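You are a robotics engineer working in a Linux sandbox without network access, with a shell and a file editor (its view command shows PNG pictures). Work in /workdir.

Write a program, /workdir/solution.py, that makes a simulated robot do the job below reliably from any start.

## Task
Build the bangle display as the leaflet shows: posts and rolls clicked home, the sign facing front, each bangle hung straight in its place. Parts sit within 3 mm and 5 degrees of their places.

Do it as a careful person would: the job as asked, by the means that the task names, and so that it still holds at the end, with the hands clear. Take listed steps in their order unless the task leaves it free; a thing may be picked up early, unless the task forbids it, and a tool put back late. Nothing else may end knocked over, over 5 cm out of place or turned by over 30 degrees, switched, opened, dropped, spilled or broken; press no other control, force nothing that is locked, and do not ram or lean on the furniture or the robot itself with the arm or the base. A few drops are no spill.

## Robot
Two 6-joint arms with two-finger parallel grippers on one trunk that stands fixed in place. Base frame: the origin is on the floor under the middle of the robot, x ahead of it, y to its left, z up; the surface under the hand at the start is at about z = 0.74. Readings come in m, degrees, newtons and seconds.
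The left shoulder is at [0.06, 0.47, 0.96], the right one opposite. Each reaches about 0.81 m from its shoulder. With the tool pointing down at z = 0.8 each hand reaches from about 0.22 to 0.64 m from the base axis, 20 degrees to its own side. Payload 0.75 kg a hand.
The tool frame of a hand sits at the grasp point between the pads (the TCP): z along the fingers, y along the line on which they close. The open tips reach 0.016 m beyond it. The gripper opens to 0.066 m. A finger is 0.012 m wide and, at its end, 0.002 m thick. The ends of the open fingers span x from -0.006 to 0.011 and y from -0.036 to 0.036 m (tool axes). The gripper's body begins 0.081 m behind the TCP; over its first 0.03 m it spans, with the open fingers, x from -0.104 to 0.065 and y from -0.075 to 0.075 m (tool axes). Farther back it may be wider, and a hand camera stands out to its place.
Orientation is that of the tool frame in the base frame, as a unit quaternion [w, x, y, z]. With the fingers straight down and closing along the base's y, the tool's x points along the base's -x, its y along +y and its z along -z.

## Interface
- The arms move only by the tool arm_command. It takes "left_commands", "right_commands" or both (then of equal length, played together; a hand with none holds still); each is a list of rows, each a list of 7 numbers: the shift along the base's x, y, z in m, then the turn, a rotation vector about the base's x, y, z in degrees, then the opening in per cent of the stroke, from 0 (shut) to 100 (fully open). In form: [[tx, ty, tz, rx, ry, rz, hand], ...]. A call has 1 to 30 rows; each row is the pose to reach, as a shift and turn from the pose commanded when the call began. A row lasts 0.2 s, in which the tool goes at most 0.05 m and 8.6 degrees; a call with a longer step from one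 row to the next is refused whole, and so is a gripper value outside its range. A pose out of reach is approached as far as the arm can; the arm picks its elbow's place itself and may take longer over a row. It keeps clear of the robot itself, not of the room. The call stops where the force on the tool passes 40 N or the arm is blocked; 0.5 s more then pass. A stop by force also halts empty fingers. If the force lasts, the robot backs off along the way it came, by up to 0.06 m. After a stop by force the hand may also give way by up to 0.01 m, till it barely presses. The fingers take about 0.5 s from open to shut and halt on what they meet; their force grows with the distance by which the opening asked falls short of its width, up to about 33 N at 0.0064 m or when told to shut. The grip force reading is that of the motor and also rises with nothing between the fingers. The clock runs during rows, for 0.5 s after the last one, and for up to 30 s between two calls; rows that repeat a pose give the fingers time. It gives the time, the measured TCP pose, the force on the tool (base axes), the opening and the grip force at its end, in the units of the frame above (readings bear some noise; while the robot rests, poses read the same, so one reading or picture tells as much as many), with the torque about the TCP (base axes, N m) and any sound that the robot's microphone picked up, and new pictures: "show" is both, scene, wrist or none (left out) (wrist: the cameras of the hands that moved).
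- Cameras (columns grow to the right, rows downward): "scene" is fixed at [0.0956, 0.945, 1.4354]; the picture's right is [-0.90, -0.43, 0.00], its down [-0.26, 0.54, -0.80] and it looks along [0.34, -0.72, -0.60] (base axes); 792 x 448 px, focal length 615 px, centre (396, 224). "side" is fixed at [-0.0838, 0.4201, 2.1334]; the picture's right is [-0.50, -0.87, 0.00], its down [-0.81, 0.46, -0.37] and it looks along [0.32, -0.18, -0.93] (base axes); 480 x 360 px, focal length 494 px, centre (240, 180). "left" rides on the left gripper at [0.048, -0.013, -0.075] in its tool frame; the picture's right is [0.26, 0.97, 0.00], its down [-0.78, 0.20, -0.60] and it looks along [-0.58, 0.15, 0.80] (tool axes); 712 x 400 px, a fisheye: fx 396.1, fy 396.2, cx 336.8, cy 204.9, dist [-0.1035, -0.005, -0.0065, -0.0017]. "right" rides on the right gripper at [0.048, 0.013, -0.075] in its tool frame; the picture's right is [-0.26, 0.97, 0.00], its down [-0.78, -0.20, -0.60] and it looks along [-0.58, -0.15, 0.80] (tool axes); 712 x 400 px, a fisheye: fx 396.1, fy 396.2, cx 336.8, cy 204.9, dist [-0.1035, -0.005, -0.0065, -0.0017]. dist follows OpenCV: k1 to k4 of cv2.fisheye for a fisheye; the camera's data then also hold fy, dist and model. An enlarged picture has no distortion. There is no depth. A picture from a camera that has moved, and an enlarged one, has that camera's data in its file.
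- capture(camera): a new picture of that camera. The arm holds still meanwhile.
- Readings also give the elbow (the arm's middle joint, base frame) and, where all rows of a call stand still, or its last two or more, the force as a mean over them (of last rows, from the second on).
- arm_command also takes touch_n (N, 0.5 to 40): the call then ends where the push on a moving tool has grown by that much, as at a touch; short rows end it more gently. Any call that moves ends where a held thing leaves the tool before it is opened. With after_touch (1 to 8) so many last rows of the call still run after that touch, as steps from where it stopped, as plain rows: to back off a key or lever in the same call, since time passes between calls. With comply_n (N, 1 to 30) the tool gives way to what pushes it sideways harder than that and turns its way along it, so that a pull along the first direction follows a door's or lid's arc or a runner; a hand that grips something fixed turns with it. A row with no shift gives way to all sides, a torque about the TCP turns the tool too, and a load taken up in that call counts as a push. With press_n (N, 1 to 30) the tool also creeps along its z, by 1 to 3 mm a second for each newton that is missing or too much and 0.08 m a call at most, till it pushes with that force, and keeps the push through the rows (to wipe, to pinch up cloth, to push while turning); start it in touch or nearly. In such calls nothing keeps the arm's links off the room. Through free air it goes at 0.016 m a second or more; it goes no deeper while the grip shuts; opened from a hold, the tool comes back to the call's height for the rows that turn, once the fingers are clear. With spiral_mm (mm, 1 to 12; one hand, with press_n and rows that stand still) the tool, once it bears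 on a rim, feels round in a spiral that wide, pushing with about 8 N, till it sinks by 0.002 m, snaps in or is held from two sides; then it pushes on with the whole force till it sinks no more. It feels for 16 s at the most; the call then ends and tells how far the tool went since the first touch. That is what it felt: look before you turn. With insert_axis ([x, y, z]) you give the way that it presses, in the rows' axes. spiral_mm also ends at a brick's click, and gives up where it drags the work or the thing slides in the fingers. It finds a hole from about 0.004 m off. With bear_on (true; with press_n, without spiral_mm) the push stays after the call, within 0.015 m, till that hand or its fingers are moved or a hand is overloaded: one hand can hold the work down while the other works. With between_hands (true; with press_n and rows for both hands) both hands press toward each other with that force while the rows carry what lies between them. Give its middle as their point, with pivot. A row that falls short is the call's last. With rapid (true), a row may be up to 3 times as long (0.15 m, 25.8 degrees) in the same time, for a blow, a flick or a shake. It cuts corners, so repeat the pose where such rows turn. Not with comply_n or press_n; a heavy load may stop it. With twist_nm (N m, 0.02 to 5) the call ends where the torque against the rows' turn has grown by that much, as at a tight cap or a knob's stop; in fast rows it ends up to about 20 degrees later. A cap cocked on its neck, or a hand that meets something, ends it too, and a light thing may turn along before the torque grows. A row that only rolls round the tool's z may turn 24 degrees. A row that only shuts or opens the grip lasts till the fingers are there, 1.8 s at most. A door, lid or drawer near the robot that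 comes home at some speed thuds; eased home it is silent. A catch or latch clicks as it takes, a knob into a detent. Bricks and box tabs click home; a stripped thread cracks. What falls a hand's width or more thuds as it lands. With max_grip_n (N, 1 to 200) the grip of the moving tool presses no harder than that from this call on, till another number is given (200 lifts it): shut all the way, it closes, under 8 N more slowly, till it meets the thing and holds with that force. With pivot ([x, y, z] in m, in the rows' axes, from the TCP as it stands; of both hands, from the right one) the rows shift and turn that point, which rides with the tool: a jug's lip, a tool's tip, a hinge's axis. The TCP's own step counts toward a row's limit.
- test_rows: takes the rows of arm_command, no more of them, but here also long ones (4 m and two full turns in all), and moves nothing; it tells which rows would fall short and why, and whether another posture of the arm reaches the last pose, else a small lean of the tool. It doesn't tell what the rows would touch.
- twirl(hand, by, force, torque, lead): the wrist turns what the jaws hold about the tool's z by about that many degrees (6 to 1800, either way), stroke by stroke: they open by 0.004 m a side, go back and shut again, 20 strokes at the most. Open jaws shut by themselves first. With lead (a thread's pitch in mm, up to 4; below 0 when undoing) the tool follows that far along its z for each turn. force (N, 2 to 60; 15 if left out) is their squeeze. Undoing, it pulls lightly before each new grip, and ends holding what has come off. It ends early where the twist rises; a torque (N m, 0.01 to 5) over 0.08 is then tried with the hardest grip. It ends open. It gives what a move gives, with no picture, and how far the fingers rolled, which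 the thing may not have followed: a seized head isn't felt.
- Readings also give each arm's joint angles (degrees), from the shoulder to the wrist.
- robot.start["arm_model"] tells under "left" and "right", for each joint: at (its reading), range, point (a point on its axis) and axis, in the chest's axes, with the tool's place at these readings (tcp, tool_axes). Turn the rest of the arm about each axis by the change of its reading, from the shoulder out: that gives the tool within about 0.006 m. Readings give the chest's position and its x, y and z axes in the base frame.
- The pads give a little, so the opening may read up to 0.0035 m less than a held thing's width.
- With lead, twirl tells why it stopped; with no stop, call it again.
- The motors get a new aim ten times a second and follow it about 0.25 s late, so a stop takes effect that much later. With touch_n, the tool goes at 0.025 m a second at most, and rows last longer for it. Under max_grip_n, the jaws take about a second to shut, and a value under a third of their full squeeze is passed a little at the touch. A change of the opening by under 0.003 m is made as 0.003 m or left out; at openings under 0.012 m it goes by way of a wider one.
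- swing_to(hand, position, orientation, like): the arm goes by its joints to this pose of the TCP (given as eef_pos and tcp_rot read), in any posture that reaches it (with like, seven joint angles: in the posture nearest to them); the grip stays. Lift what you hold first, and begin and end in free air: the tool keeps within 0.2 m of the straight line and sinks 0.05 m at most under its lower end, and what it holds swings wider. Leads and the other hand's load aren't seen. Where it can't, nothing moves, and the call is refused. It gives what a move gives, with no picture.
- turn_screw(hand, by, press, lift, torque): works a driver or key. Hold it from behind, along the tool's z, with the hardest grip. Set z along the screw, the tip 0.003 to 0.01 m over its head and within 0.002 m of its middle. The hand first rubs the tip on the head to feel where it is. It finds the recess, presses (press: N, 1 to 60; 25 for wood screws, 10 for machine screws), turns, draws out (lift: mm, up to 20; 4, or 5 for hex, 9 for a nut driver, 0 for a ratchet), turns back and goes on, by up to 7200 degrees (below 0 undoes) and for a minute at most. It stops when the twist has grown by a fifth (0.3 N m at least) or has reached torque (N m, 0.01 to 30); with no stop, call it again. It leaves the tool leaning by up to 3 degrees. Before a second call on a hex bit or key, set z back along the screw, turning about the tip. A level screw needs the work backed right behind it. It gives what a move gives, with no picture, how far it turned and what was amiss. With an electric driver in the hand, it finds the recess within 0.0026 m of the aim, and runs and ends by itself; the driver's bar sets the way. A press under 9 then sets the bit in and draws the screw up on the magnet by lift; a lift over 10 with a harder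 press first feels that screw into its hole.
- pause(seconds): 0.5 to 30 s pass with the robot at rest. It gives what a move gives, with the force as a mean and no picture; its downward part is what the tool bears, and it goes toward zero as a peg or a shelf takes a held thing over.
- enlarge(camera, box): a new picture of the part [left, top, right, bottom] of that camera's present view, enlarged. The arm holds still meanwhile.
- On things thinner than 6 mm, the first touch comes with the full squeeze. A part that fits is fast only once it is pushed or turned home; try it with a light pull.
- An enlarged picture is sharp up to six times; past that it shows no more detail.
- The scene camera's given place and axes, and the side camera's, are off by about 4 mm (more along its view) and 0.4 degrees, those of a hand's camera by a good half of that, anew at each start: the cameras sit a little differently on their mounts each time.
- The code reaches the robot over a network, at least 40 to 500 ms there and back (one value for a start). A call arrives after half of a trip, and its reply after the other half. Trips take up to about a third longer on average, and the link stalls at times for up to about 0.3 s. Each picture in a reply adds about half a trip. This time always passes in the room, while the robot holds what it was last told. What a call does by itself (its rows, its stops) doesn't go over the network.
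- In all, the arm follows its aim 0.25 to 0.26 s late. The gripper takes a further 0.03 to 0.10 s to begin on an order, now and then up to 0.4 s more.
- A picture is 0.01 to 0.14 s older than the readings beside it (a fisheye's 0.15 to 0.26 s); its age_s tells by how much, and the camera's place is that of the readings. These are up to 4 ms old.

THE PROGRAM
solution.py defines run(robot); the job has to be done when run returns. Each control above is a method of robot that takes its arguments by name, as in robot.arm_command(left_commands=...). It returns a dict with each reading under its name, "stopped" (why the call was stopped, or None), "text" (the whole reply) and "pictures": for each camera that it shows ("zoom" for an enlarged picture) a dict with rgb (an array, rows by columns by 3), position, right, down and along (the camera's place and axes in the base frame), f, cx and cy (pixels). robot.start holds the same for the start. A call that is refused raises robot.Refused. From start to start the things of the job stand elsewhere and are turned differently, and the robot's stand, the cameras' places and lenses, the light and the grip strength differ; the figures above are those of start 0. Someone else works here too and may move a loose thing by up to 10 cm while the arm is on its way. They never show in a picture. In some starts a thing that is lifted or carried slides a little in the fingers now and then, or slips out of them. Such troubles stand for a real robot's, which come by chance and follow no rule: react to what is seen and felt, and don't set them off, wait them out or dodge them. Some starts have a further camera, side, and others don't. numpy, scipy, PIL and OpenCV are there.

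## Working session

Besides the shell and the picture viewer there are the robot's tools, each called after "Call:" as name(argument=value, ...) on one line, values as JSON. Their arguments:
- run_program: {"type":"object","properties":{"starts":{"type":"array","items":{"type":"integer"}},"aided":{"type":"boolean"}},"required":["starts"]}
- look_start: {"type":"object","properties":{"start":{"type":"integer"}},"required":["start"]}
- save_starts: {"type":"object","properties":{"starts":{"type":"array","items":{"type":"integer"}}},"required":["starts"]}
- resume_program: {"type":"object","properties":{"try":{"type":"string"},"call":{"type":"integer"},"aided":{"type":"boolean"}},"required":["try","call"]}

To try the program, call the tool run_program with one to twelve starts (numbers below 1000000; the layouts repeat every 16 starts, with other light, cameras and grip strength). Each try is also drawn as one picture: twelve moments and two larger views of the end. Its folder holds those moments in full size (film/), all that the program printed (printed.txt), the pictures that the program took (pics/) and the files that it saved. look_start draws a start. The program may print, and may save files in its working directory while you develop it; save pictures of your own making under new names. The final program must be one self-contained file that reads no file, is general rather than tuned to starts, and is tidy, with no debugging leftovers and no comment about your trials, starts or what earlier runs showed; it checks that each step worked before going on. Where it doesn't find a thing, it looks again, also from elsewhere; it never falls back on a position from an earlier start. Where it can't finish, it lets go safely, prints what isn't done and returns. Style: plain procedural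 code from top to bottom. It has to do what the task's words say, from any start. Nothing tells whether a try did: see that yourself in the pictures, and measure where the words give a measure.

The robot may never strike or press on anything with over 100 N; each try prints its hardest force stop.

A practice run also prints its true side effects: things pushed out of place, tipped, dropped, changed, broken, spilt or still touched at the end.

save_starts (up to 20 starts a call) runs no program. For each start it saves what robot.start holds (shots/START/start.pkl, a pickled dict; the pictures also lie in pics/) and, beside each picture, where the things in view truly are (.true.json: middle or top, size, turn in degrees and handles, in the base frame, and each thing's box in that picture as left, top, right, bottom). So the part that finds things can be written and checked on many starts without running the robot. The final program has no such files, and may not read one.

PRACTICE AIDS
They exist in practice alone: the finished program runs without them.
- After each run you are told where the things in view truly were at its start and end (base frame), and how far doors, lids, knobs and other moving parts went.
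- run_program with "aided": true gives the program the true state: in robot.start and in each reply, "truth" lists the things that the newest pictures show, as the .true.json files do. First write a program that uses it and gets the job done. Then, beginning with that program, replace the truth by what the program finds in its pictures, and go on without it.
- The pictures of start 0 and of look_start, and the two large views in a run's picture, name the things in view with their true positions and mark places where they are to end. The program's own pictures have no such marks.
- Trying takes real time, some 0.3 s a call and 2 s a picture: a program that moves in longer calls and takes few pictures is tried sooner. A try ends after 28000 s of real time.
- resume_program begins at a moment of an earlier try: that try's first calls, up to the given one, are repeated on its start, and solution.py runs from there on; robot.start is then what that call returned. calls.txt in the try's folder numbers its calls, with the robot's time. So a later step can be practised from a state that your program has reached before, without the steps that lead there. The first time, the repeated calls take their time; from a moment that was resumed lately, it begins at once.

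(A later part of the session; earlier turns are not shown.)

```bash
cd /workdir && cat src/a_head.py src/b_shapes.py src/c_arm.py; cat dev/mk dev/clean
```

```text
"""Builds the bangle display: sign, posts, rolls, then the four bangles."""
import cv2
import numpy as np
from scipy.spatial import ConvexHull
from scipy.spatial.transform import Rotation

# ---------------------------------------------------------------- poses

X, Y, Z = np.eye(3)
MM, DEG = 0.001, np.pi / 180
RANDOM = np.random.default_rng(0)


class Setback(Exception):
    """A step did not come off as planned."""


def pose(R=np.eye(3), p=(0, 0, 0)):
    T = np.zeros(np.broadcast_shapes(np.shape(R)[:-2], np.shape(p)[:-1]) + (4, 4))
    T[..., :3, :3], T[..., :3, 3], T[..., 3, 3] = R, p, 1
    return T


def shift(*p):
    return pose(p=p)


def turn(vector):
    return Rotation.from_rotvec(vector).as_matrix()


def about(axis, angle):
    """Turns about x, y or z (0, 1 or 2) by one angle or many."""
    R, i, j = np.zeros(np.shape(angle) + (3, 3)), (axis + 1) % 3, (axis + 2) % 3
    R[..., axis, axis], R[..., i, i], R[..., j, i] = 1, np.cos(angle), np.sin(angle)
    R[..., j, j], R[..., i, j] = R[..., i, i], -R[..., j, i]
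    return R


def random_turns(count):
    return Rotation.from_quat(RANDOM.normal(size=(count, 4))).as_matrix()


def turn_of(R):
    return Rotation.from_matrix(R[:3, :3]).as_rotvec()


def inverse(T):
    R = np.swapaxes(T[..., :3, :3], -1, -2)
    return pose(R, -(R @ T[..., :3, 3:])[..., 0])


def carry(T, points):
    """The points as placed by one pose, or by each of many."""
    return np.asarray(points) @ np.swapaxes(T[..., :3, :3], -1, -2) + (T[:3, 3] if T.ndim == 2 else T[..., None, :3, 3])


def unit(v):
    return v / (np.linalg.norm(v, axis=-1, keepdims=True) + 1e-12)


def axes(y, z):
    z = unit(np.asarray(z, float))
    x = unit(np.cross(y, z))
    return np.stack([x, np.cross(z, x), z], -1)


def moved(T, offset):
    return pose(T[..., :3, :3], T[..., :3, 3] + offset)


def twisted(T, twist, pivot):
    """T shifted by twist[:3] and turned by twist[3:] about the pivot, all in base axes."""
    R = turn(twist[3:])
    return pose(R @ T[:3, :3], pivot + twist[:3] + R @ (T[:3, 3] - pivot))


def twist_between(A, B, pivot=None):
    pivot = A[:3, 3] if pivot is None else pivot
    D = B @ inverse(A)
    return np.r_[carry(D, pivot) - pivot, turn_of(D)]


def apart(A, B):
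    twist = twist_between(A, B)
    return np.linalg.norm(twist[:3]), np.linalg.norm(twist[3:])


def between(A, B, share):
    return twisted(A, twist_between(A, B) * share, A[:3, 3])


def spread(metres, radians):
    return np.diag(np.r_[np.ones(3) * metres, np.ones(3) * radians] ** 2)


def score(entry):
    return entry[0]


def ramp(value, low, high):
    return np.clip((value - low) / (high - low), 0, 1)


# ---------------------------------------------------------------- shapes (given in mm)

TABLE = 0.74
RING, TUBE, ROLL = 0.034, 0.0048, 0.013


def solid(corners, colour):
    """A convex solid: its edges, the two faces at each edge, all its face planes and its box."""
    corners = np.asarray(corners, float) * MM
    hull = ConvexHull(corners)
    planes = hull.equations
    edges = np.array([(face[k - 1], face[k - 2], i, j)
                      for i, (face, beside) in enumerate(zip(hull.simplices, hull.neighbors))
                      for k, j in enumerate(beside) if j > i and planes[i, :3] @ planes[j, :3] < 0.99999])
    return dict(kind="solid", colour=colour, a=corners[edges[:, 0]], b=corners[edges[:, 1]],
                one=planes[edges[:, 2]], other=planes[edges[:, 3]], planes=np.unique(planes.round(7), axis=0),
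                centre=(corners.max(0) + corners.min(0)) / 2, half=np.ptp(corners, axis=0) / 2)


def slab(levels, colour="black"):
    """Levels: height, from x, to x, from y, to y."""
    return solid([(x, y, z) for z, x0, x1, y0, y1 in levels for x in (x0, x1) for y in (y0, y1)], colour)


def block(levels, colour="black"):
    """Levels: height, size along x, size along y."""
    return slab([(z, -a / 2, a / 2, -b / 2, b / 2) for z, a, b in levels], colour)


def box(x0, x1, y0, y1, z0, z1):
    return slab([(z0, x0, x1, y0, y1), (z1, x0, x1, y0, y1)])


def hole(x, a, b, z, facing=1):
    rim = np.array([(x - a / 2, -b / 2, z), (x + a / 2, -b / 2, z), (x + a / 2, b / 2, z), (x - a / 2, b / 2, z)]) * MM
    return dict(kind="hole", a=rim, b=np.roll(rim, -1, 0), facing=facing)


def post(a, b, length):
    return [block([(0, a - 3, b - 3), (2, a, b), (length - 10, a, b)], "wood"),
            block([(length - 10, a - 5, b - 4), (length - 2, a - 5, b - 4), (length, a - 8, b - 7)], "wood")]


def roll(colour, a, b):
    around = np.arange(24) * 15 * DEG
    sections = (-80, 11), (-78, 13), (78, 13), (80, 11)
    bar = [(r * np.cos(t), y, 25 + r * np.sin(t)) for y, r in sections for t in around]
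    return [solid(bar, colour), block([(0, 23.5, 29.7), (14, 23.5, 29.7)], "wood"), hole(0, a - 4.4, b - 3.4, 0, -1)]


def bangle(colour):
    return [dict(kind="ring", colour=colour, middle=about(1, np.arange(48) * 7.5 * DEG) @ X * RING,
                 centre=np.zeros(3), half=np.array([RING, 0, RING]) + TUBE)]


def beads_in(shapes, extra=0.0):
    """Balls (x, y, z, radius) that fill the shapes."""
    beads = []
    for shape in shapes:
        if shape["kind"] == "ring":
            beads += [(*p, TUBE + extra) for p in shape["middle"][::2]]
        elif shape["kind"] == "solid":
            radius = shape["half"].min()
            rows = [np.linspace(c - h + radius, c + h - radius, int(np.ceil((h - radius) / radius * 1.3 - 0.1)) + 1)
                    for c, h in zip(shape["centre"], shape["half"])]
            beads += [(x, y, z, radius + extra) for x in rows[0] for y in rows[1] for z in rows[2]]
    return np.array(beads)


def finger_beads(side):
    beads = []
    for z in (14.8, 12, 8.5, 4, -2, -9, -17, -27, -38, -50, -64):
        x0, x1, y0, y1 = (np.interp(-z, -FINGER[:, 0], FINGER[:, k]) for k in range(1, 5))
        radius = (y1 - y0) / 2
        beads += [(x, side * (y0 + radius), z, radius) for x in np.linspace(x0 + radius, x1 - radius, 3)]
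    return np.array(beads) * MM


def distance(shape, points):
    if shape["kind"] == "ring":
        return np.hypot(np.hypot(points[:, 0], points[:, 2]) - RING, points[:, 1]) - TUBE
    beyond = abs(points - shape["centre"]) - shape["half"]
    return np.maximum(np.linalg.norm(beyond.clip(0), axis=1) + beyond.max(1).clip(max=0),
                      (points @ shape["planes"][:, :3].T + shape["planes"][:, 3]).max(1))


def clearance(centres, radii, things, enough=0.03):
    """For each set of beads, how far it stays off the things, which are pairs of shapes and pose."""
    least = np.full(len(centres), enough)
    middles = centres.mean(1)
    spans = (np.linalg.norm(centres - middles[:, None], axis=2) + radii).max(1, initial=0) + enough
    for shapes, T in things:
        back = inverse(T)
        for shape in shapes:
            if shape["kind"] == "hole":
                continue
            sets = np.flatnonzero((abs(carry(back, middles) - shape["centre"]) - shape["half"]).max(1) < spans)
            if len(sets):
                local = carry(back, centres[sets])
                i, j = np.nonzero((abs(local - shape["centre"]) - shape["half"]).max(2) < radii + enough)
                np.minimum.at(least, sets[i], distance(shape, local[i, j]) - radii[j])
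    return least


# Parts are given as they stand in the display: x to the back, y to the left, z up.
SHAPES = {
    "plinth": [block([(0, 140, 170), (24, 140, 170)], "marble"),
               hole(-54, 12.8, 81, 24), hole(-20, 14.6, 18.7, 24), hole(45, 16.6, 24.7, 24)],
    "leaflet": [slab([(0, -96.5, 96.5, -210, 210), (265, 38, 41, -210, 210)], "marble")],
    "sign": [block([(0, 12, 80), (40, 12, 80)], "purple")],
    "tall post": post(16, 24, 175),
    "short post": post(14, 18, 100),
    "black roll": roll("black", 14, 18),
    "cream roll": roll("cream", 16, 24),
    **{colour + " bangle": bangle(colour) for colour in ("blue", "orange", "green", "pink")},
}
BEADS = {name: beads_in(shapes) for name, shapes in SHAPES.items()}

# The leaflet's steps in order: each part, what carries it, and its seat on that.
HANG = 0.025 + ROLL + TUBE - RING
STEPS = {
    "sign": ("plinth", (-0.054, 0, 0.010)),
    "short post": ("plinth", (-0.020, 0, 0.010)),
    "tall post": ("plinth", (0.045, 0, 0.010)),
    "black roll": ("short post", (0, 0, 0.090)),
    "cream roll": ("tall post", (0, 0, 0.165)),
    "blue bangle": ("black roll", (0, -0.047, HANG)),
    "orange bangle": ("black roll", (0, 0.047, HANG)),
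    "green bangle": ("cream roll", (0, -0.047, HANG)),
    "pink bangle": ("cream roll", (0, 0.047, HANG)),
}
FITS = ["short post", "tall post", "black roll", "cream roll"]    # the parts that snap home

# The robot: a shut finger as slab levels, the rest of the hand, the arm's links and its stand.
FINGER = np.array([(15.2, -1.25, 8.6, -0.1, 1.9), (-35, -18.6, 18.8, 4.5, 23.2), (-48, -25, 30, 5.5, 26),
                   (-62, -20, 24, 7, 26), (-74, -18, 21, 7, 26)])
FINGERS = {side: [slab(levels * [1, 1, 1, side, side]) for levels in (FINGER[:2], FINGER[1:])] for side in (-1, 1)}
BODY = [box(-30, 30, -77, 77, -106, -74), box(-110, -38, -27, 27, -143, -93), box(28, 68, -27, 27, -104, -68),
        box(-40, 40, -40, 40, -228, -104)]
LINK = [box(-35, 35, -35, 35, -30, 320)]
STAND = [box(-200, 185, -700, 700, 600, 835), box(-20, 140, 390, 550, 835, 1000), box(-20, 140, -550, -390, 835, 1000)]
CLUTTER = [box(330, 700, -700, 0, 0, 150)]    # the far corner, from the plinth, where other things are kept
WALL = [box(50, 500, -2000, 2000, 0, 2000)]    # what may stand beyond an edge of the table
BODY_BEADS = beads_in(BODY, 0.007)
FINGER_BEADS = np.r_[finger_beads(-1), finger_beads(1)]


# ---------------------------------------------------------------- the arms

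OTHER = {"left": "right", "right": "left"}
SIDE = {"left": 1, "right": -1}
SHOULDER = {hand: np.array([0.06, 0.47 * side, 0.96]) for hand, side in SIDE.items()}
UPPER, CRANK, FORE, REACH = np.hypot(0.05955, 0.3), np.arctan2(0.05955, 0.3), 0.3, 0.1997
LOW = np.array([-168, -95, 5, -168, -98, -168]) * DEG
HIGH = np.array([168, 69, 160, 168, 112, 168]) * DEG
FRICTION = np.array([0.26, 0.73, 0.52, 0.2, 0.2, 0.36]) * DEG
PLAY = np.array([0.07, 0.07, 0.07, 0.3, 0.25, 0.3]) * DEG
RUN_UP = np.array([0.2, 0.3, 0.3, 0.7, 0.6, 0.7]) * DEG
DROOP = np.array([0, 0.185, 0.185, 1.2, 1.0, 0]) * DEG
STIFFNESS = np.array([43, 265, 227, 10.4, 37, 10.4])
OPEN = 0.066
WORKSPACE = np.array([(0.17, -0.65), (0.92, 0.65)])    # what the arms cover; it stands for the table till that is seen

ARM = {}       # for each hand: its posture, command, calibration and load
PLACES = {}    # the pose of each thing that has been found
BUILT = []     # the plinth and the parts that sit in their places
STATE = {}     # the cameras' data, the calibration's doubt, the table's corners, the part at hand, the snaps heard


def chain(hand, q):
    """A point on each joint, each joint's axis and the tool's pose, for one posture or many."""
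    q = np.moveaxis(q, -1, 0)
    waist = about(2, q[0])
    fore = waist @ about(1, q[1] + q[2])
    rolled = fore @ about(2, q[3])
    R = rolled @ about(1, q[4]) @ about(2, q[5])
    elbow = SHOULDER[hand] + (waist @ about(1, q[1] + CRANK))[..., 2] * UPPER
    shoulder, wrist = SHOULDER[hand] + 0 * elbow, elbow + fore[..., 2] * FORE
    points = np.stack([shoulder, shoulder, elbow, wrist, wrist, wrist], -2)
    lines = np.stack([waist[..., 2], waist[..., 1], waist[..., 1], fore[..., 2], rolled[..., 1], R[..., 2]], -2)
    return points, lines, pose(R, wrist + R[..., 2] * REACH)


def unchain(hand, T):
    """Both postures of the wrist for each tool pose; not a number where it is out of reach."""
    x, y, z = np.moveaxis(T[..., :3, 3] - T[..., :3, 2] * REACH - SHOULDER[hand], -1, 0)
    span, rise, waist = np.sqrt(x * x + y * y + z * z), np.arctan2(np.hypot(x, y), z), np.arctan2(y, x)
    span = np.where((span > 0.1) & (span < UPPER + FORE), span, np.nan)
    upper = rise - np.arccos((UPPER ** 2 + span ** 2 - FORE ** 2) / (2 * UPPER * span))
    fore = rise + np.arccos((FORE ** 2 + span ** 2 - UPPER ** 2) / (2 * FORE * span))
    M = about(1, -fore) @ about(2, -waist) @ T[..., :3, :3]
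    return np.stack([np.stack([waist, upper - CRANK, fore - upper + CRANK,
                               np.arctan2(s * M[..., 1, 2], s * M[..., 0, 2]), s * np.arccos(M[..., 2, 2].clip(-1, 1)),
                               np.arctan2(s * M[..., 2, 1], -s * M[..., 2, 0])], -1) for s in (1, -1)], -2)


def tool(hand, q=None):
    """Where the tool truly is at a posture, by the calibration."""
    arm = ARM[hand]
    return arm["base"] @ chain(hand, (arm["q"] if q is None else q) + arm["offsets"])[2]


def postures(hand, T):
    q = unchain(hand, inverse(ARM[hand]["base"]) @ T) - ARM[hand]["offsets"]
    fine = ((q > LOW) & (q < HIGH)).all(-1) & (q[..., 2] > CRANK + 10 * DEG)
    return np.where(fine[..., None], q, np.nan)


def posture(hand, T, near):
    """The posture for that pose which follows on from the one given."""
    q = postures(hand, T)
    gaps = np.nan_to_num(abs(q - near).max(1), nan=9)
    if gaps.min() > 50 * DEG:
        raise Setback("a pose is out of reach")
    return q[gaps.argmin()]


def levers(hand, q, point):
    """The twist about the point that each joint gives, as columns."""
    points, lines, _ = chain(hand, q)
    return np.c_[np.cross(lines, point - points), lines].T


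def sag(hand, q):
    points, lines, T = chain(hand, q)
    loads = ((0.8, points[1:3].mean(0), 2), (0.6, points[2:4].mean(0), 3), (0.7, points[3] + 0.07 * T[:3, 2], 5))
    return DROOP * sum((np.cross(place - points, -9.81 * mass * Z) * lines).sum(1) * (np.arange(6) < joints)
                       for mass, place, joints in loads)


def holder_of(name):
    return next((hand for hand, arm in ARM.items() if arm["held"] == name), None)


def read_tool(reply, hand):
    w, x, y, z = reply[hand + "_tcp_rot"]
    return pose(Rotation.from_quat([x, y, z, w]).as_matrix(), reply[hand + "_eef_pos"])


def note(reply):
    """Takes over the readings of a reply."""
    for hand, arm in ARM.items():
        s = -SIDE[hand]
        q = np.radians(reply[hand + "_joint angles"])[[0, 1, 3, 4, 5, 6]] * [s, 1, 1, s, 1, s]
        T = read_tool(reply, hand)
        J = levers(hand, q, T[:3, 3]) * np.repeat([1, 0.2], 3)[:, None]
        miss = twist_between(chain(hand, q)[2], T) * np.repeat([1, 0.2], 3)
        arm["q"] = q + np.linalg.solve(J.T @ J + 0.002 * np.eye(6), J.T @ miss)
        arm["width"], arm["force"] = reply[hand + "_width"], np.array(reply[hand + "_contact_force"])
        if arm["held"]:
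            PLACES[arm["held"]] = tool(hand) @ inverse(arm["grasp"])
    sounds = " ".join(row for row in reply["text"].splitlines() if row.startswith("heard"))
    STATE["snaps"] += sounds.count("snap") - sounds.count("pop")


def check(hand, reply):
    """Raises a setback if the move was stopped or the load is gone."""
    note(reply)
    for arm in ARM.values() if reply["stopped"] else []:
        arm["aim"], arm["adrift"] = arm["q"], True
    for arm in ARM.values():
        if arm["held"] and arm["width"] < 0.003:
            arm["held"], name = None, arm["held"]
            PLACES.pop(name, None)
            raise Setback(f"the {name} slipped out")
    if reply["stopped"]:
        raise Setback(f"the {hand} arm was stopped: {reply['stopped']}")


def play(robot, hand, aims, opening=None):
    """Commands these postures, one a row, in as many calls as it takes."""
    arm = ARM[hand]
    arm["opening"] = arm["opening"] if opening is None else float(np.clip(opening, 0, OPEN))
    steps = [arm["aim"]]
    for aim in aims:
        metres, radians = apart(chain(hand, steps[-1])[2], chain(hand, aim)[2])
        steps += list(np.linspace(steps[-1], aim, int(max(metres / 0.044, radians / (7.8 * DEG))) + 2)[1:])
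    while len(steps) > 1:
        start, rows = chain(hand, steps[0])[2], []
        for aim in steps[1:31]:
            twist = twist_between(start, chain(hand, aim)[2])
            rows.append([*map(float, twist[:3]), *map(float, twist[3:] / DEG), 100 * arm["opening"] / OPEN])
            if np.linalg.norm(twist[3:]) > 150 * DEG:
                break
        steps = steps[len(rows):]
        try:
            reply = robot.arm_command(**{hand + "_commands": rows})
        except robot.Refused as refusal:
            raise Setback(f"a move was refused: {refusal}")
        arm["aim"] = steps[0]
        check(hand, reply)


def swing(robot, hand, q):
    """Goes by the joints to a posture, which also fixes the commanded pose anew."""
    aim, s = q - sag(hand, q), -SIDE[hand]
    T = chain(hand, aim)[2]
    like = np.insert(aim * [s, 1, 1, s, 1, s] / DEG, 2, 0)
    try:
        reply = robot.swing_to(hand=hand, position=T[:3, 3].tolist(), like=like.tolist(),
                               orientation=np.roll(Rotation.from_matrix(T[:3, :3]).as_quat(), 1).tolist())
    except robot.Refused as refusal:
        raise Setback(f"a swing was refused: {refusal}")
    ARM[hand].update(aim=aim, adrift=False)
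    check(hand, reply)


def led(hand, path):
    """The commands that keep the arm on a path, leading each joint by its friction and sag."""
    arm, aims = ARM[hand], []
    for before, q in zip(path, path[1:]):
        arm["way"] = np.where(abs(q - before) > 0.004 * DEG, np.sign(q - before), arm["way"])
        lead = FRICTION * arm["way"] - sag(hand, q) + arm["trim"]
        aims += [q + lead] if aims else [before + lead, q + lead]
    return aims + aims[-1:]


def pressing(hand, q, point, force):
    """What to add to a command so that the arm bears on the point with that force."""
    return levers(hand, q, point)[:3].T @ force / STIFFNESS


def line(hand, q, T, step):
    """Postures along the straight way from a posture to a tool pose."""
    start, path = tool(hand, q), [q]
    metres, radians = apart(start, T)
    for share in np.linspace(0, 1, int(max(metres, radians * 0.15) / step) + 2)[1:]:
        path.append(posture(hand, between(start, T, share), path[-1]))
    return path


def glide(robot, hand, T, step=0.008, opening=None):
    path = line(hand, ARM[hand]["q"], T, step)
    play(robot, hand, led(hand, path), opening)
    return path[-1]


def ease(robot, hand, T, way, within, short=0.0, grasp=pose()):
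    """Brings the tool, or the part in that grasp, to a pose along a direction.

    The command is trimmed that far short of the pose, where nothing touches yet. Every joint comes
    from the same side each time, so that its friction holds it back alike.
    """
    arm, stop = ARM[hand], moved(T, -short * way)
    q = posture(hand, stop @ grasp, arm["q"])
    onward = posture(hand, moved(stop @ grasp, 0.005 * way), q) - q
    start = q - np.where(onward < 0, -1, 1) * np.maximum(abs(onward), RUN_UP)
    for count in range(10):
        run_up = line(hand, arm["q"], tool(hand, start), 0.008)
        play(robot, hand, led(hand, run_up + list(np.linspace(start, q, 5))))
        miss, slack = twist_between(tool(hand) @ inverse(grasp), stop), within * (1 + count / 10)
        metres = np.linalg.norm(miss[:3] - 0.3 * way * (miss[:3] @ way))
        if miss[:3] @ way > 0.009 or metres < slack and np.linalg.norm(miss[3:]) < (0.2 + 500 * slack) * DEG:
            break
        arm["trim"] = (arm["trim"] + max(0.7 - 0.07 * count, 0.3) * (q - arm["q"])).clip(-DEG, DEG)
    if metres > within + 0.003:
        raise Setback(f"something holds the {hand} hand back")
    if short:
        path = line(hand, q, T @ grasp, 0.002)
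        play(robot, hand, led(hand, path))
        return path[-1]
    return q


def grip(robot, hand, opening):
    play(robot, hand, [ARM[hand]["aim"]] * 3, opening)


#!/bin/bash
cd /workdir; cat src/*.py dev/hooks.py "$@" > solution.py; python3 -c "exec(open('solution.py').read())"
#!/bin/bash
cd /workdir; cat src/*.py > solution.py; python3 -c "exec(open('solution.py').read())"; wc -l solution.py; md5sum solution.py
```

```bash
cd /workdir && cat dev/hooks.py && ls runs | tail -30 && grep -n "missed" runs/02[01]*/log.txt
```

```text
# ---- development hooks (not part of the final file)
import pickle, time, traceback, functools, os, copy
np.set_printoptions(suppress=True, linewidth=220, precision=2)
DEV = dict(n=0, log=[], t=0.0, truth={}, pic=0, fits=[], shots=[], depth=0)
def dlog(*a): DEV['log'].append(f"{DEV['n']:3d} " + ' ' * DEV['depth'] + ' '.join(map(str, a)))
def tw(A, B):
    t = twist_between(A, B); return f"{t[:3]*1e3}mm {t[3:]/DEG}deg"
class Spy:
    def __init__(s, robot): s.r = robot; s.start = robot.start; s.Refused = robot.Refused
    def __getattr__(s, name):
        def f(**kw):
            r = getattr(s.r, name)(**kw); DEV['n'] += 1
            for t in r.get('truth') or []: DEV['truth'][t['name']] = t
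            if 'time_s' in r: DEV['t'] = r['time_s']; DEV['fits'].append((DEV['n'], name, kw, {k: v for k, v in r.items() if k not in ('pictures', 'text')}, {h: {k: copy.copy(v) for k, v in a.items()} for h, a in ARM.items()}))
            extra = [l for l in r['text'].split('\n') if not l.startswith(('left', 'right', 'time_s', 'chest', 'stops so')) and name not in ('capture', 'enlarge') and l.strip()]
            if extra or r.get('stopped'): dlog('   >>', name, (r.get('stopped') or '')[:110], [e for e in extra if not e.startswith('stopped')])
            return r
        return f
def wrap(name, after=None, before=None):
    f = globals()[name]
    @functools.wraps(f)
    def g(*a, **k):
        if before: before(*a, **k)
        r = f(*a, **k)
        if after: after(r, *a, **k)
        return r
    globals()[name] = g
def section(name):
    f = globals()[name]
    def g(*a, **k):
        dlog(name, *[x for x in a if isinstance(x, str)], f"t={DEV['t']:.0f}"); DEV['depth'] += 1
        try: return f(*a, **k)
        except Setback as e:
            if not getattr(e, 'told', 0): dlog('SETBACK', e); e.told = 1
            raise
        finally: DEV['depth'] -= 1
    globals()[name] = g
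def overlay(tag, pictures, group, others):
    ims = []
    for c in pictures:
        im = c['rgb'].copy(); im[c['free'] < .5] = im[c['free'] < .5] // 2 + 20
        for g, col in (([(SHAPES[n], PLACES[n]) for n in BUILT if n in PLACES], (0, 255, 255)), (group, (255, 0, 0))):
            f = edge_profiles(c, g, others + c['screens'] if g is group else group + c['screens'], 2) if g else None
            if f:
                for u in f[1]: cv2.circle(im, (int(round(u[0])), int(round(u[1]))), 1, col, -1)
        ims.append(cv2.copyMakeBorder(im, 0, 712 - im.shape[0], 0, 712 - im.shape[1], 0) if len(pictures) > 1 else im)
    DEV['pic'] += 1; fn = f"o{DEV['n']:03d}_{DEV['pic']:03d}_{tag.replace(' ', '_')}.jpg"
    cv2.imwrite(fn, np.hstack(ims)[..., ::-1], [1, 85]); return fn
def a_refine(r, name, pictures, T, doubt):
    if DEV.get('quiet'): return
    dlog('refine', name, len(pictures), f'{r[0]:.2f}', tw(T, r[1]), overlay(name, pictures, [(SHAPES[name], r[1])], room(name))[:8])
def b_anchor(p): DEV['share'] = 0; DEV['a'] = (camera(p['hand'], p['q']), PLACES['plinth'])
def a_sighting(r, *a): DEV['share'] = r[1]
def a_anchor(r, p):
    if DEV['share'] > 0 and (not r or np.linalg.norm(twist_between(DEV['a'][0], p['T'])[:3]) > .004 or DEV['share'] < .7): dlog('anchor', p['hand'], r, f"{DEV['share']:.2f}", tw(DEV['a'][0], p['T']), '' if r else overlay('anchor', [p], [], [])[:8])
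def state(hand):
    a = ARM[hand]; n = a['held']
    return (f"part-seat {tw(seat(n), PLACES[n])} " if n else '') + f"F{a['force']} w{a['width']*1e3:.1f}"
def a_bear(r, robot, hand, q, poses, forces, grasp): dlog('bear', np.ravel(forces)[-1], len(poses), state(hand) if ARM[hand]['held'] else tw(poses[-1], tool(hand) @ inverse(grasp)) + state(hand))
def b_ease(*a, **k): DEV['e0'] = DEV['n']
def a_ease(r, robot, hand, T, way, within, short=0, grasp=pose()): dlog('ease', DEV['n'] - DEV['e0'], tw(T, tool(hand) @ inverse(grasp)), 'trim', ARM[hand]['trim'] / DEG)
def a_grip(r, robot, hand, o): dlog('grip', hand, f'{o*1e3:.0f} -> {ARM[hand]["width"]*1e3:.1f}', DEV['fits'][-1][3][hand + '_grip_force']) if o < .06 else 0
def a_pick(r, name):
    if not r: return
    T = PLACES[name] @ r[1]; dlog('choice', r[0], 'z', T[:3, 2], 'y', T[:3, 1], 'at', (r[1][:3, 3] * 1e3).round(), (r[3] / DEG).round())
def a_go(r, robot, hand, goal, opening=None):
    e = (ARM[hand]['q'] - goal) / DEG
    if abs(e).max() > 2.5: dlog('go off', hand, e, (goal / DEG).round())
def a_swing(r, robot, hand, q): dlog('swing', hand)
def a_observe(r, robot, name, *a):
    t = DEV['truth'].get({'sign': 'name sign'}.get(name, name))
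    dlog('observed', name, tw(seat(name), PLACES[name]), 'truth', t and (t['centre'], t['yaw'], t['tilt']))
def a_survey(r, robot):
    dlog('table', (STATE['corners'] - PLACES['plinth'][:2, 3]).ravel())
    for n, T in PLACES.items():
        if STATE['part'] not in (None, n): continue
        t = DEV['truth'].get({'sign': 'name sign', 'plinth': 'marble plinth'}.get(n, n)); c = carry(T, (corners_of(n).min(0) + corners_of(n).max(0)) / 2)
        dlog('found', n, (c * 1e3).round(), t and ((c - t['centre']) * 1e3).round())
    for h, a in ARM.items() if STATE['part'] is None else []: dlog(h, a['offsets'] / DEG, tw(pose(p=SHOULDER[h]), a['base'] @ pose(p=SHOULDER[h])))
def slim(v): return {j: (w.astype(np.uint8) if j == 'free' else w) for j, w in v.items() if j not in ('lab', 'tone', 'layers', 'screens', 'rgb')} if isinstance(v, dict) and 'rgb' in v else v
def snapshot(*a, **k):
    import gzip
    pickle.dump((DEV['n'], ARM, PLACES, BUILT, {k: slim(v) for k, v in STATE.items()}), gzip.open(f"state{DEV['n']:03d}.pkl", 'wb', 1))
def restore(f):
    import gzip
    try: n, A, P, B, S = pickle.load(gzip.open(f))
    except OSError: n, A, P, B, S = pickle.load(open(f, 'rb'))
    DEV['n'] = n
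    for d, e in ((ARM, A), (PLACES, P), (STATE, S)): d.clear(); d.update(e)
    BUILT[:] = B
    for k, v in dict(part=None, snaps=len(set(B) & set(FITS)), corners=(P['plinth'][:2, 3] if 'plinth' in P else np.array([.455, .05])) + np.array([(-.28, -.7), (.5, .7)])).items(): STATE.setdefault(k, v)
    for v in STATE.values():
        if isinstance(v, dict) and 'free' in v: v['free'] = v['free'].astype(np.float32)
def a_look(r, robot, hand, points=None):
    import gzip
    pickle.dump((dict(slim(r), rgb=r['rgb']), ARM, PLACES, BUILT, {k: v for k, v in STATE.items() if not (isinstance(v, dict) and 'free' in v)}), gzip.open(f"look{DEV['n']:03d}.pkl", 'wb', 1)); DEV['last'] = r
def b_locate(robot, name): pass
def a_locate(r, robot, name):
    DEV['quiet'] = 0; T = PLACES[name]; t = DEV['truth'].get({'sign': 'name sign'}.get(name, name)); c = carry(T, (corners_of(name).min(0) + corners_of(name).max(0)) / 2)
    dlog('located', name, (c * 1e3).round(), 'err', t and ((c - t['centre']) * 1e3).round(), 'z', T[:3, 2], overlay(name, [DEV['last']], [(SHAPES[name], T)], room(name))[:8])
wrap('look', a_look); wrap('locate', a_locate, b_locate)
wrap('refine_widely', a_refine); wrap('sighting', a_sighting); wrap('anchor', a_anchor, b_anchor); wrap('bear', a_bear)
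wrap('ease', a_ease, b_ease); wrap('grip', a_grip); wrap('choose_pick', a_pick); wrap('go', a_go); wrap('swing', a_swing); wrap('observe', a_observe); wrap('survey', a_survey)
for _n in ('build_in', 'pick', 'put', 'pass_on', 'push_on', 'slot_sign', 'hang', 'free_hands', 'check_all', 'press_home', 'drag'): wrap(_n, None, snapshot)
for _n in ('survey', 'build_in', 'locate', 'pick', 'pass_on', 'put', 'let_go', 'free_hands', 'press_home', 'set_down', 'check_all', 'drag'):
    if _n in globals(): section(_n)
_run = run
def run(robot):
    t0 = time.time()
    try: (globals().get('experiment') or _run)(Spy(robot))
    except Exception: dlog(' | '.join(l.strip() for l in traceback.format_exc().split('\n') if (l.startswith('  File') and not l.endswith(' g')) or not l.startswith(' ')).replace('File "solution.py", line ', ''))
    finally:
        dlog(f"end t={DEV['t']:.0f} real {time.time()-t0:.0f} cpu {time.process_time():.0f}", BUILT); pickle.dump(DEV['fits'], open('replies.pkl', 'wb')); open('log.txt', 'w').write('\n'.join(DEV['log']) + '\n')
019_start156
019_start157
019_start159
019_start162
019_start167
019_start171
020_start160
020_start161
020_start163
020_start164
020_start165
020_start166
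020_start168
020_start169
020_start172
020_start173
020_start187
020_start188
021_start174
021_start175
021_start176
021_start177
021_start178
021_start179
021_start180
021_start181
021_start182
021_start183
021_start184
021_start186
runs/020_start168/log.txt:231:371    SETBACK the grip missed the green bangle
runs/021_start179/log.txt:223:381    SETBACK the grip missed the green bangle
```

```bash
cd /workdir && sed -n 222,250p runs/020_start168/log.txt | cut -c1-200; echo; sed -n 215,240p runs/021_start179/log.txt | cut -c1-200; echo; for r in runs/02[01]*; do grep -A3 "pass_on" $r/log.txt | grep refine | cut -c1-110; done
```

```text
352   choice left z [ 0. -0. -1.] y [0.44 0.9  0.  ] at [ 31.  11. -14.] [-20.  18. 121.   3.  39.   0.]
356   refine green bangle 1 0.75 [-0.01 -0.05  0.17]mm [-0.12  0.02 -0.  ]deg o356_042
359   ease 2 [0.25 0.57 0.32]mm [-0.    0.02 -0.05]deg trim [0. 0. 0. 0. 0. 0.]
360   grip left 0 -> 9.7 33.4
361  put green bangle t=1303
361   pass_on green bangle t=1303
366    refine green bangle 1 0.75 [-7.14 -0.9   8.39]mm [ 0.42 -0.25  1.08]deg o366_043
370    ease 3 [-1.02  0.09 -0.84]mm [-0.08  0.12  0.11]deg trim [-0.07 -0.    0.18  0.21 -0.12 -0.32]
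371    grip right 0 -> 0.0 25.9
371    SETBACK the grip missed the green bangle
371 free_hands t=1336
371  let_go right t=1336
372   grip right 16 -> 15.8 0.1
375 build_in green bangle t=1351
375  put green bangle t=1351
375   pass_on green bangle t=1351
379    refine green bangle 1 0.56 [ 4.5   0.42 -1.53]mm [-2.42  2.97 -3.63]deg o379_044
383    ease 3 [ 0.03 -0.08  1.18]mm [-0.24  0.05  0.08]deg trim [-0.11  0.04 -0.09  0.14  0.23 -0.19]
384    grip right 0 -> 9.7 32.7
384    let_go left t=1380
385     grip left 26 -> 25.9 0.0
393   ease 1 [ 0.28 -0.33 -0.14]mm [-0.05 -0.16 -0.19]deg trim [0. 0. 0. 0. 0. 0.]
397   refine green bangle 2 0.85 [-2.96 -2.74 -2.97]mm [-2.54  0.01 -2.29]deg o397_045
397   observed green bangle [ -3.29 -58.42   9.01]mm [-2.52 -0.45 -2.11]deg truth ([0.497, -0.105, 0.934], 179.0, 93)
398   ease 1 [-0.15 -0.04 -0.79]mm [-0.05 -0.3   0.17]deg trim [0. 0. 0. 0. 0. 0.]
404   refine green bangle 2 0.88 [ 0.22 -0.05 -0.15]mm [-0.45  0.   -0.3 ]deg o404_046
404   observed green bangle [ -0.58 -55.66  11.29]mm [-0.28 -0.49  0.05]deg truth ([0.5, -0.102, 0.936], 180.0, 90)
407   ease 1 [ 0.4  -0.22  0.18]mm [-0.1  -0.21  0.19]deg trim [0. 0. 0. 0. 0. 0.]
411   refine green bangle 2 0.96 [0.37 0.28 0.59]mm [ 0.04  0.   -0.81]deg o411_047

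365   refine green bangle 1 0.86 [-0.26  0.66  0.58]mm [ 0.16 -0.05 -0.  ]deg o365_039
370   ease 4 [-0.35 -1.24  0.14]mm [-0.16 -0.02 -0.18]deg trim [ 0.04 -0.24 -0.18 -0.04  0.1  -0.03]
371   grip left 0 -> 9.6 32.8
372  put green bangle t=1152
372   pass_on green bangle t=1152
377    refine green bangle 1 0.80 [-3.9  -4.33  9.32]mm [1.31 0.39 0.85]deg o377_040
380    ease 2 [-0.21 -1.46 -1.35]mm [0.01 0.1  0.11]deg trim [0. 0. 0. 0. 0. 0.]
381    grip right 0 -> 0.0 26.0
381    SETBACK the grip missed the green bangle
381 free_hands t=1184
381  let_go right t=1184
382   grip right 16 -> 16.1 0.0
385 build_in green bangle t=1196
385  put green bangle t=1196
385   pass_on green bangle t=1196
388    refine green bangle 1 0.66 [-2.65 -2.3   2.74]mm [-1.76 -0.46 -0.74]deg o388_041
392    ease 3 [ 0.07 -0.03 -0.75]mm [-0.27 -0.07 -0.12]deg trim [ 0.2  -0.12  0.09 -0.07 -0.21  0.03]
393    grip right 0 -> 9.6 33.2
393    let_go left t=1218
394     grip left 26 -> 25.7 0.1
401   ease 1 [-0.41  0.45  0.17]mm [ 0.14 -0.27 -0.05]deg trim [0. 0. 0. 0. 0. 0.]
405   refine green bangle 2 0.89 [0.91 0.9  2.31]mm [ 1.   -0.   -1.46]deg o405_042
405   observed green bangle [  0.06 -54.89  13.97]mm [ 1.25 -0.4  -1.43]deg truth ([0.501, -0.102, 0.938], 177.0, 89)
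408   ease 1 [0.44 0.63 1.57]mm [ 0.18 -0.11  0.19]deg trim [0. 0. 0. 0. 0. 0.]
412   refine green bangle 2 0.86 [-0.09 -0.75 -0.41]mm [-0.16  0.   -0.55]deg o412_043
412   observed green bangle [0.07 0.93 6.91]mm [ 0.12 -0.16 -0.39]deg truth ([0.501, -0.046, 0.932], 179.0, 90)

124    refine tall post 1 0.96 [-1.28  1.28 -0.49]mm [-0.74  0.43  0.02]deg o124_012
373    refine green bangle 1 0.77 [-0.07 -1.04 -0.15]mm [-0.03  0.88 -1.81]deg o373_038
125    refine tall post 1 1.00 [-0.23 -1.62 -0.25]mm [-0.92  0.35 -0.86]deg o125_013
425    refine green bangle 1 0.78 [-0.93 -0.38 -0.07]mm [ 0.61 -1.27  2.43]deg o425_046
476    refine pink bangle 1 0.83 [-1.27 -0.12 -1.29]mm [ 0.31 -0.24 -0.44]deg o476_052
363    refine green bangle 1 0.76 [-0.48 -0.76  0.06]mm [-0.74 -1.88  1.7 ]deg o363_038
420    refine pink bangle 1 0.81 [ 0.51 -1.48 -1.8 ]mm [ 0.51 -0.57 -0.89]deg o420_045
127    refine tall post 1 0.86 [ 0.09 -3.68  1.79]mm [-3.34  1.19  1.87]deg o127_014
398    refine green bangle 1 0.70 [-3.39 -1.73  1.86]mm [-0.49 -0.14 -0.2 ]deg o398_042
457    refine pink bangle 1 0.73 [-0.45 -1.63 -1.02]mm [ 0.14 -0.01 -0.03]deg o457_049
 39    refine sign 1 0.88 [ 1.87  3.55 -1.96]mm [-0.45 -1.34 -0.18]deg o039_003
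 64    refine sign 1 0.91 [-9.33  0.74  1.29]mm [-0.3   0.59 -0.53]deg o064_005
461    refine green bangle 1 0.75 [-1.21 -3.29  3.5 ]mm [-0.03  0.06 -0.4 ]deg o461_057
523    refine pink bangle 1 0.78 [-0.96  0.43  2.76]mm [-0.01 -0.02  0.89]deg o523_065
350    refine green bangle 1 0.69 [-4.8  -5.67  2.13]mm [ 0.69  0.19 -0.14]deg o350_039
414    refine pink bangle 1 0.67 [2.01 0.61 5.09]mm [ 0.17 -0.08 -0.36]deg o414_046
301    refine orange bangle 1 0.91 [-0.34 -0.89 -1.62]mm [ 0.92 -0.21  1.23]deg o301_035
366    refine green bangle 1 0.75 [-7.14 -0.9   8.39]mm [ 0.42 -0.25  1.08]deg o366_043
379    refine green bangle 1 0.56 [ 4.5   0.42 -1.53]mm [-2.42  2.97 -3.63]deg o379_044
121    refine tall post 1 0.89 [-1.97 -1.81 -0.46]mm [-1.84  1.68  0.63]deg o121_012
349    refine green bangle 1 0.78 [-0.68 -0.98  0.  ]mm [ 0.35 -0.02 -0.99]deg o349_038
408    refine pink bangle 1 0.76 [-0.9  -1.26 -0.44]mm [ 0.36 -0.15 -0.17]deg o408_045
141    refine tall post 1 0.95 [-1.42 -1.62  3.62]mm [-1.04  0.67 -0.14]deg o141_015
264    refine cream roll 1 0.98 [-2.26  0.81  3.09]mm [0.8  1.08 0.28]deg o264_028
326    refine blue bangle 1 0.59 [ 2.37  4.67 -2.61]mm [-2.71 -0.22 -0.3 ]deg o326_034
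430    refine green bangle 1 0.74 [ 1.6  -1.98  1.73]mm [ 0.92 -0.1  -1.75]deg o430_046
479    refine pink bangle 1 0.74 [-0.58  1.03  0.7 ]mm [ 0.39 -0.08 -0.16]deg o479_052
122    refine tall post 1 0.87 [-0.81  0.78  0.69]mm [-0.34 -0.32  0.24]deg o122_013
409    refine green bangle 1 0.63 [ 1.09 -1.52 -0.79]mm [-2.02 -0.75  2.16]deg o409_046
465    refine pink bangle 1 0.83 [-0.55 -0.2  -1.51]mm [ 0.56 -0.29 -0.01]deg o465_052
141    refine tall post 1 0.86 [0.43 0.63 2.24]mm [-0.11  0.43 -0.24]deg o141_014
259    refine cream roll 1 0.96 [-0.97  1.13 -3.24]mm [-0.1   0.37  0.43]deg o259_026
356    refine blue bangle 1 0.67 [-1.08  2.09 -0.2 ]mm [-1.22 -0.11  1.02]deg o356_035
468    refine green bangle 1 0.72 [-2.81 -2.83  3.07]mm [-0.17 -0.06  0.12]deg o468_047
529    refine pink bangle 1 0.82 [-1.11 -0.57 -0.26]mm [ 1.16 -0.89 -2.41]deg o529_054
161    refine tall post 1 0.88 [2.79 7.   2.8 ]mm [ 1.84 -1.3   2.05]deg o161_017
331    refine cream roll 1 0.99 [ 0.65  0.68 -0.31]mm [-0.42 -0.28 -0.03]deg o331_033
406    refine blue bangle 1 0.83 [0.69 0.43 0.61]mm [ 1.    0.04 -1.26]deg o406_041
512    refine green bangle 1 0.76 [-2.45 -3.05  1.3 ]mm [ 0.35 -0.15  0.38]deg o512_054
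573    refine pink bangle 1 0.74 [-4.14  1.11  2.01]mm [ 0.47 -0.09 -0.13]deg o573_061
254    refine cream roll 1 0.98 [-1.37 -0.46 -0.42]mm [-1.17  1.97 -2.24]deg o254_025
403    refine green bangle 1 0.83 [-0.87 -2.94 -0.04]mm [-1.83 -0.63 -0.02]deg o403_041
459    refine pink bangle 1 0.75 [-0.47 -1.36 -1.02]mm [-0.08 -0.2  -1.11]deg o459_047
125    refine tall post 1 0.85 [-1.69 -0.58  2.23]mm [-1.77 -1.69 -1.62]deg o125_013
381    refine green bangle 1 0.75 [-1.16  0.19  2.77]mm [ 0.02 -0.02  0.88]deg o381_039
444    refine pink bangle 1 0.73 [ 0.81 -0.19 -0.66]mm [-0.04 -0.02 -0.6 ]deg o444_046
123    refine tall post 1 0.87 [-1.86  0.61  0.74]mm [-0.7  -0.1   0.33]deg o123_012
439    refine green bangle 1 0.61 [ 1.02 -0.52 -1.08]mm [ 0.26 -0.01  0.2 ]deg o439_042
120    refine tall post 1 0.99 [ 1.95 -1.13  0.23]mm [-2.35 -0.06 -2.4 ]deg o120_012
436    refine green bangle 1 0.82 [-1.34  0.67  0.17]mm [-0.33 -0.18  2.16]deg o436_046
497    refine pink bangle 1 0.84 [-0.09 -1.07 -1.84]mm [-0.13 -0.2  -1.26]deg o497_053
364    refine green bangle 1 0.75 [-1.03  1.28 -0.55]mm [-0.25  0.2  -0.87]deg o364_045
418    refine pink bangle 1 0.79 [-1.71  1.22  1.5 ]mm [-0.    0.02 -0.16]deg o418_052
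377    refine green bangle 1 0.80 [-3.9  -4.33  9.32]mm [1.31 0.39 0.85]deg o377_040
388    refine green bangle 1 0.66 [-2.65 -2.3   2.74]mm [-1.76 -0.46 -0.74]deg o388_041
441    refine pink bangle 1 0.77 [-0.96 -0.02  1.9 ]mm [-0.26 -0.03  0.21]deg o441_047
154    refine tall post 1 0.87 [-1.25 -0.71  0.26]mm [-1.13  0.1   0.19]deg o154_016
393    refine green bangle 1 0.76 [ 0.11 -0.82  0.63]mm [ 1.13  0.63 -1.17]deg o393_042
451    refine pink bangle 1 0.81 [ 0.57 -0.84 -1.3 ]mm [ 0.06 -0.09 -0.25]deg o451_049
453    refine green bangle 1 0.65 [-0.02 -1.23  1.51]mm [-1.37 -0.72  0.19]deg o453_049
508    refine pink bangle 1 0.90 [-0.95 -0.54 -0.48]mm [-0.26 -0.07 -0.34]deg o508_055
368    refine green bangle 1 0.71 [ 1.22 -0.18  0.72]mm [-0.59 -0.05 -0.31]deg o368_041
425    refine pink bangle 1 0.81 [-0.21 -0.92  0.8 ]mm [-0.04  0.01 -0.08]deg o425_048
303    refine blue bangle 1 0.62 [ 0.3   0.11 -0.14]mm [-0.68 -0.29  0.04]deg o303_030
410    refine green bangle 1 0.71 [-0.17 -0.05  2.95]mm [-1.22 -1.53 -0.45]deg o410_042
462    refine pink bangle 1 0.89 [0.38 0.18 1.58]mm [ 0.   -0.03 -0.21]deg o462_048
356    refine orange bangle 1 0.81 [-2.8   0.95 -1.12]mm [-0.09 -0.22  0.78]deg o356_042
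415    refine green bangle 1 0.85 [-2.2  -1.81  2.45]mm [ 0.05  0.02 -0.76]deg o415_049
377    refine green bangle 1 0.81 [-1.09  0.22  0.82]mm [5.28 0.57 4.54]deg o377_040
432    refine pink bangle 1 0.86 [-0.9   0.35 -0.79]mm [-0.36  0.1  -0.01]deg o432_046
```

```bash
cd /workdir && python3 -c "
import cv2,glob,numpy as np
fs=[glob.glob(p)[0] for p in ['runs/020_start168/o366_043*','runs/020_start168/o379_044*','runs/021_start179/o377_040*','runs/021_start179/o388_041*']]
ims=[cv2.imread(f) for f in fs]
cv2.imwrite('/tmp/a.png',np.vstack([np.hstack(ims[:2]),np.hstack(ims[2:])]))
"
```

```text
(no output)
```

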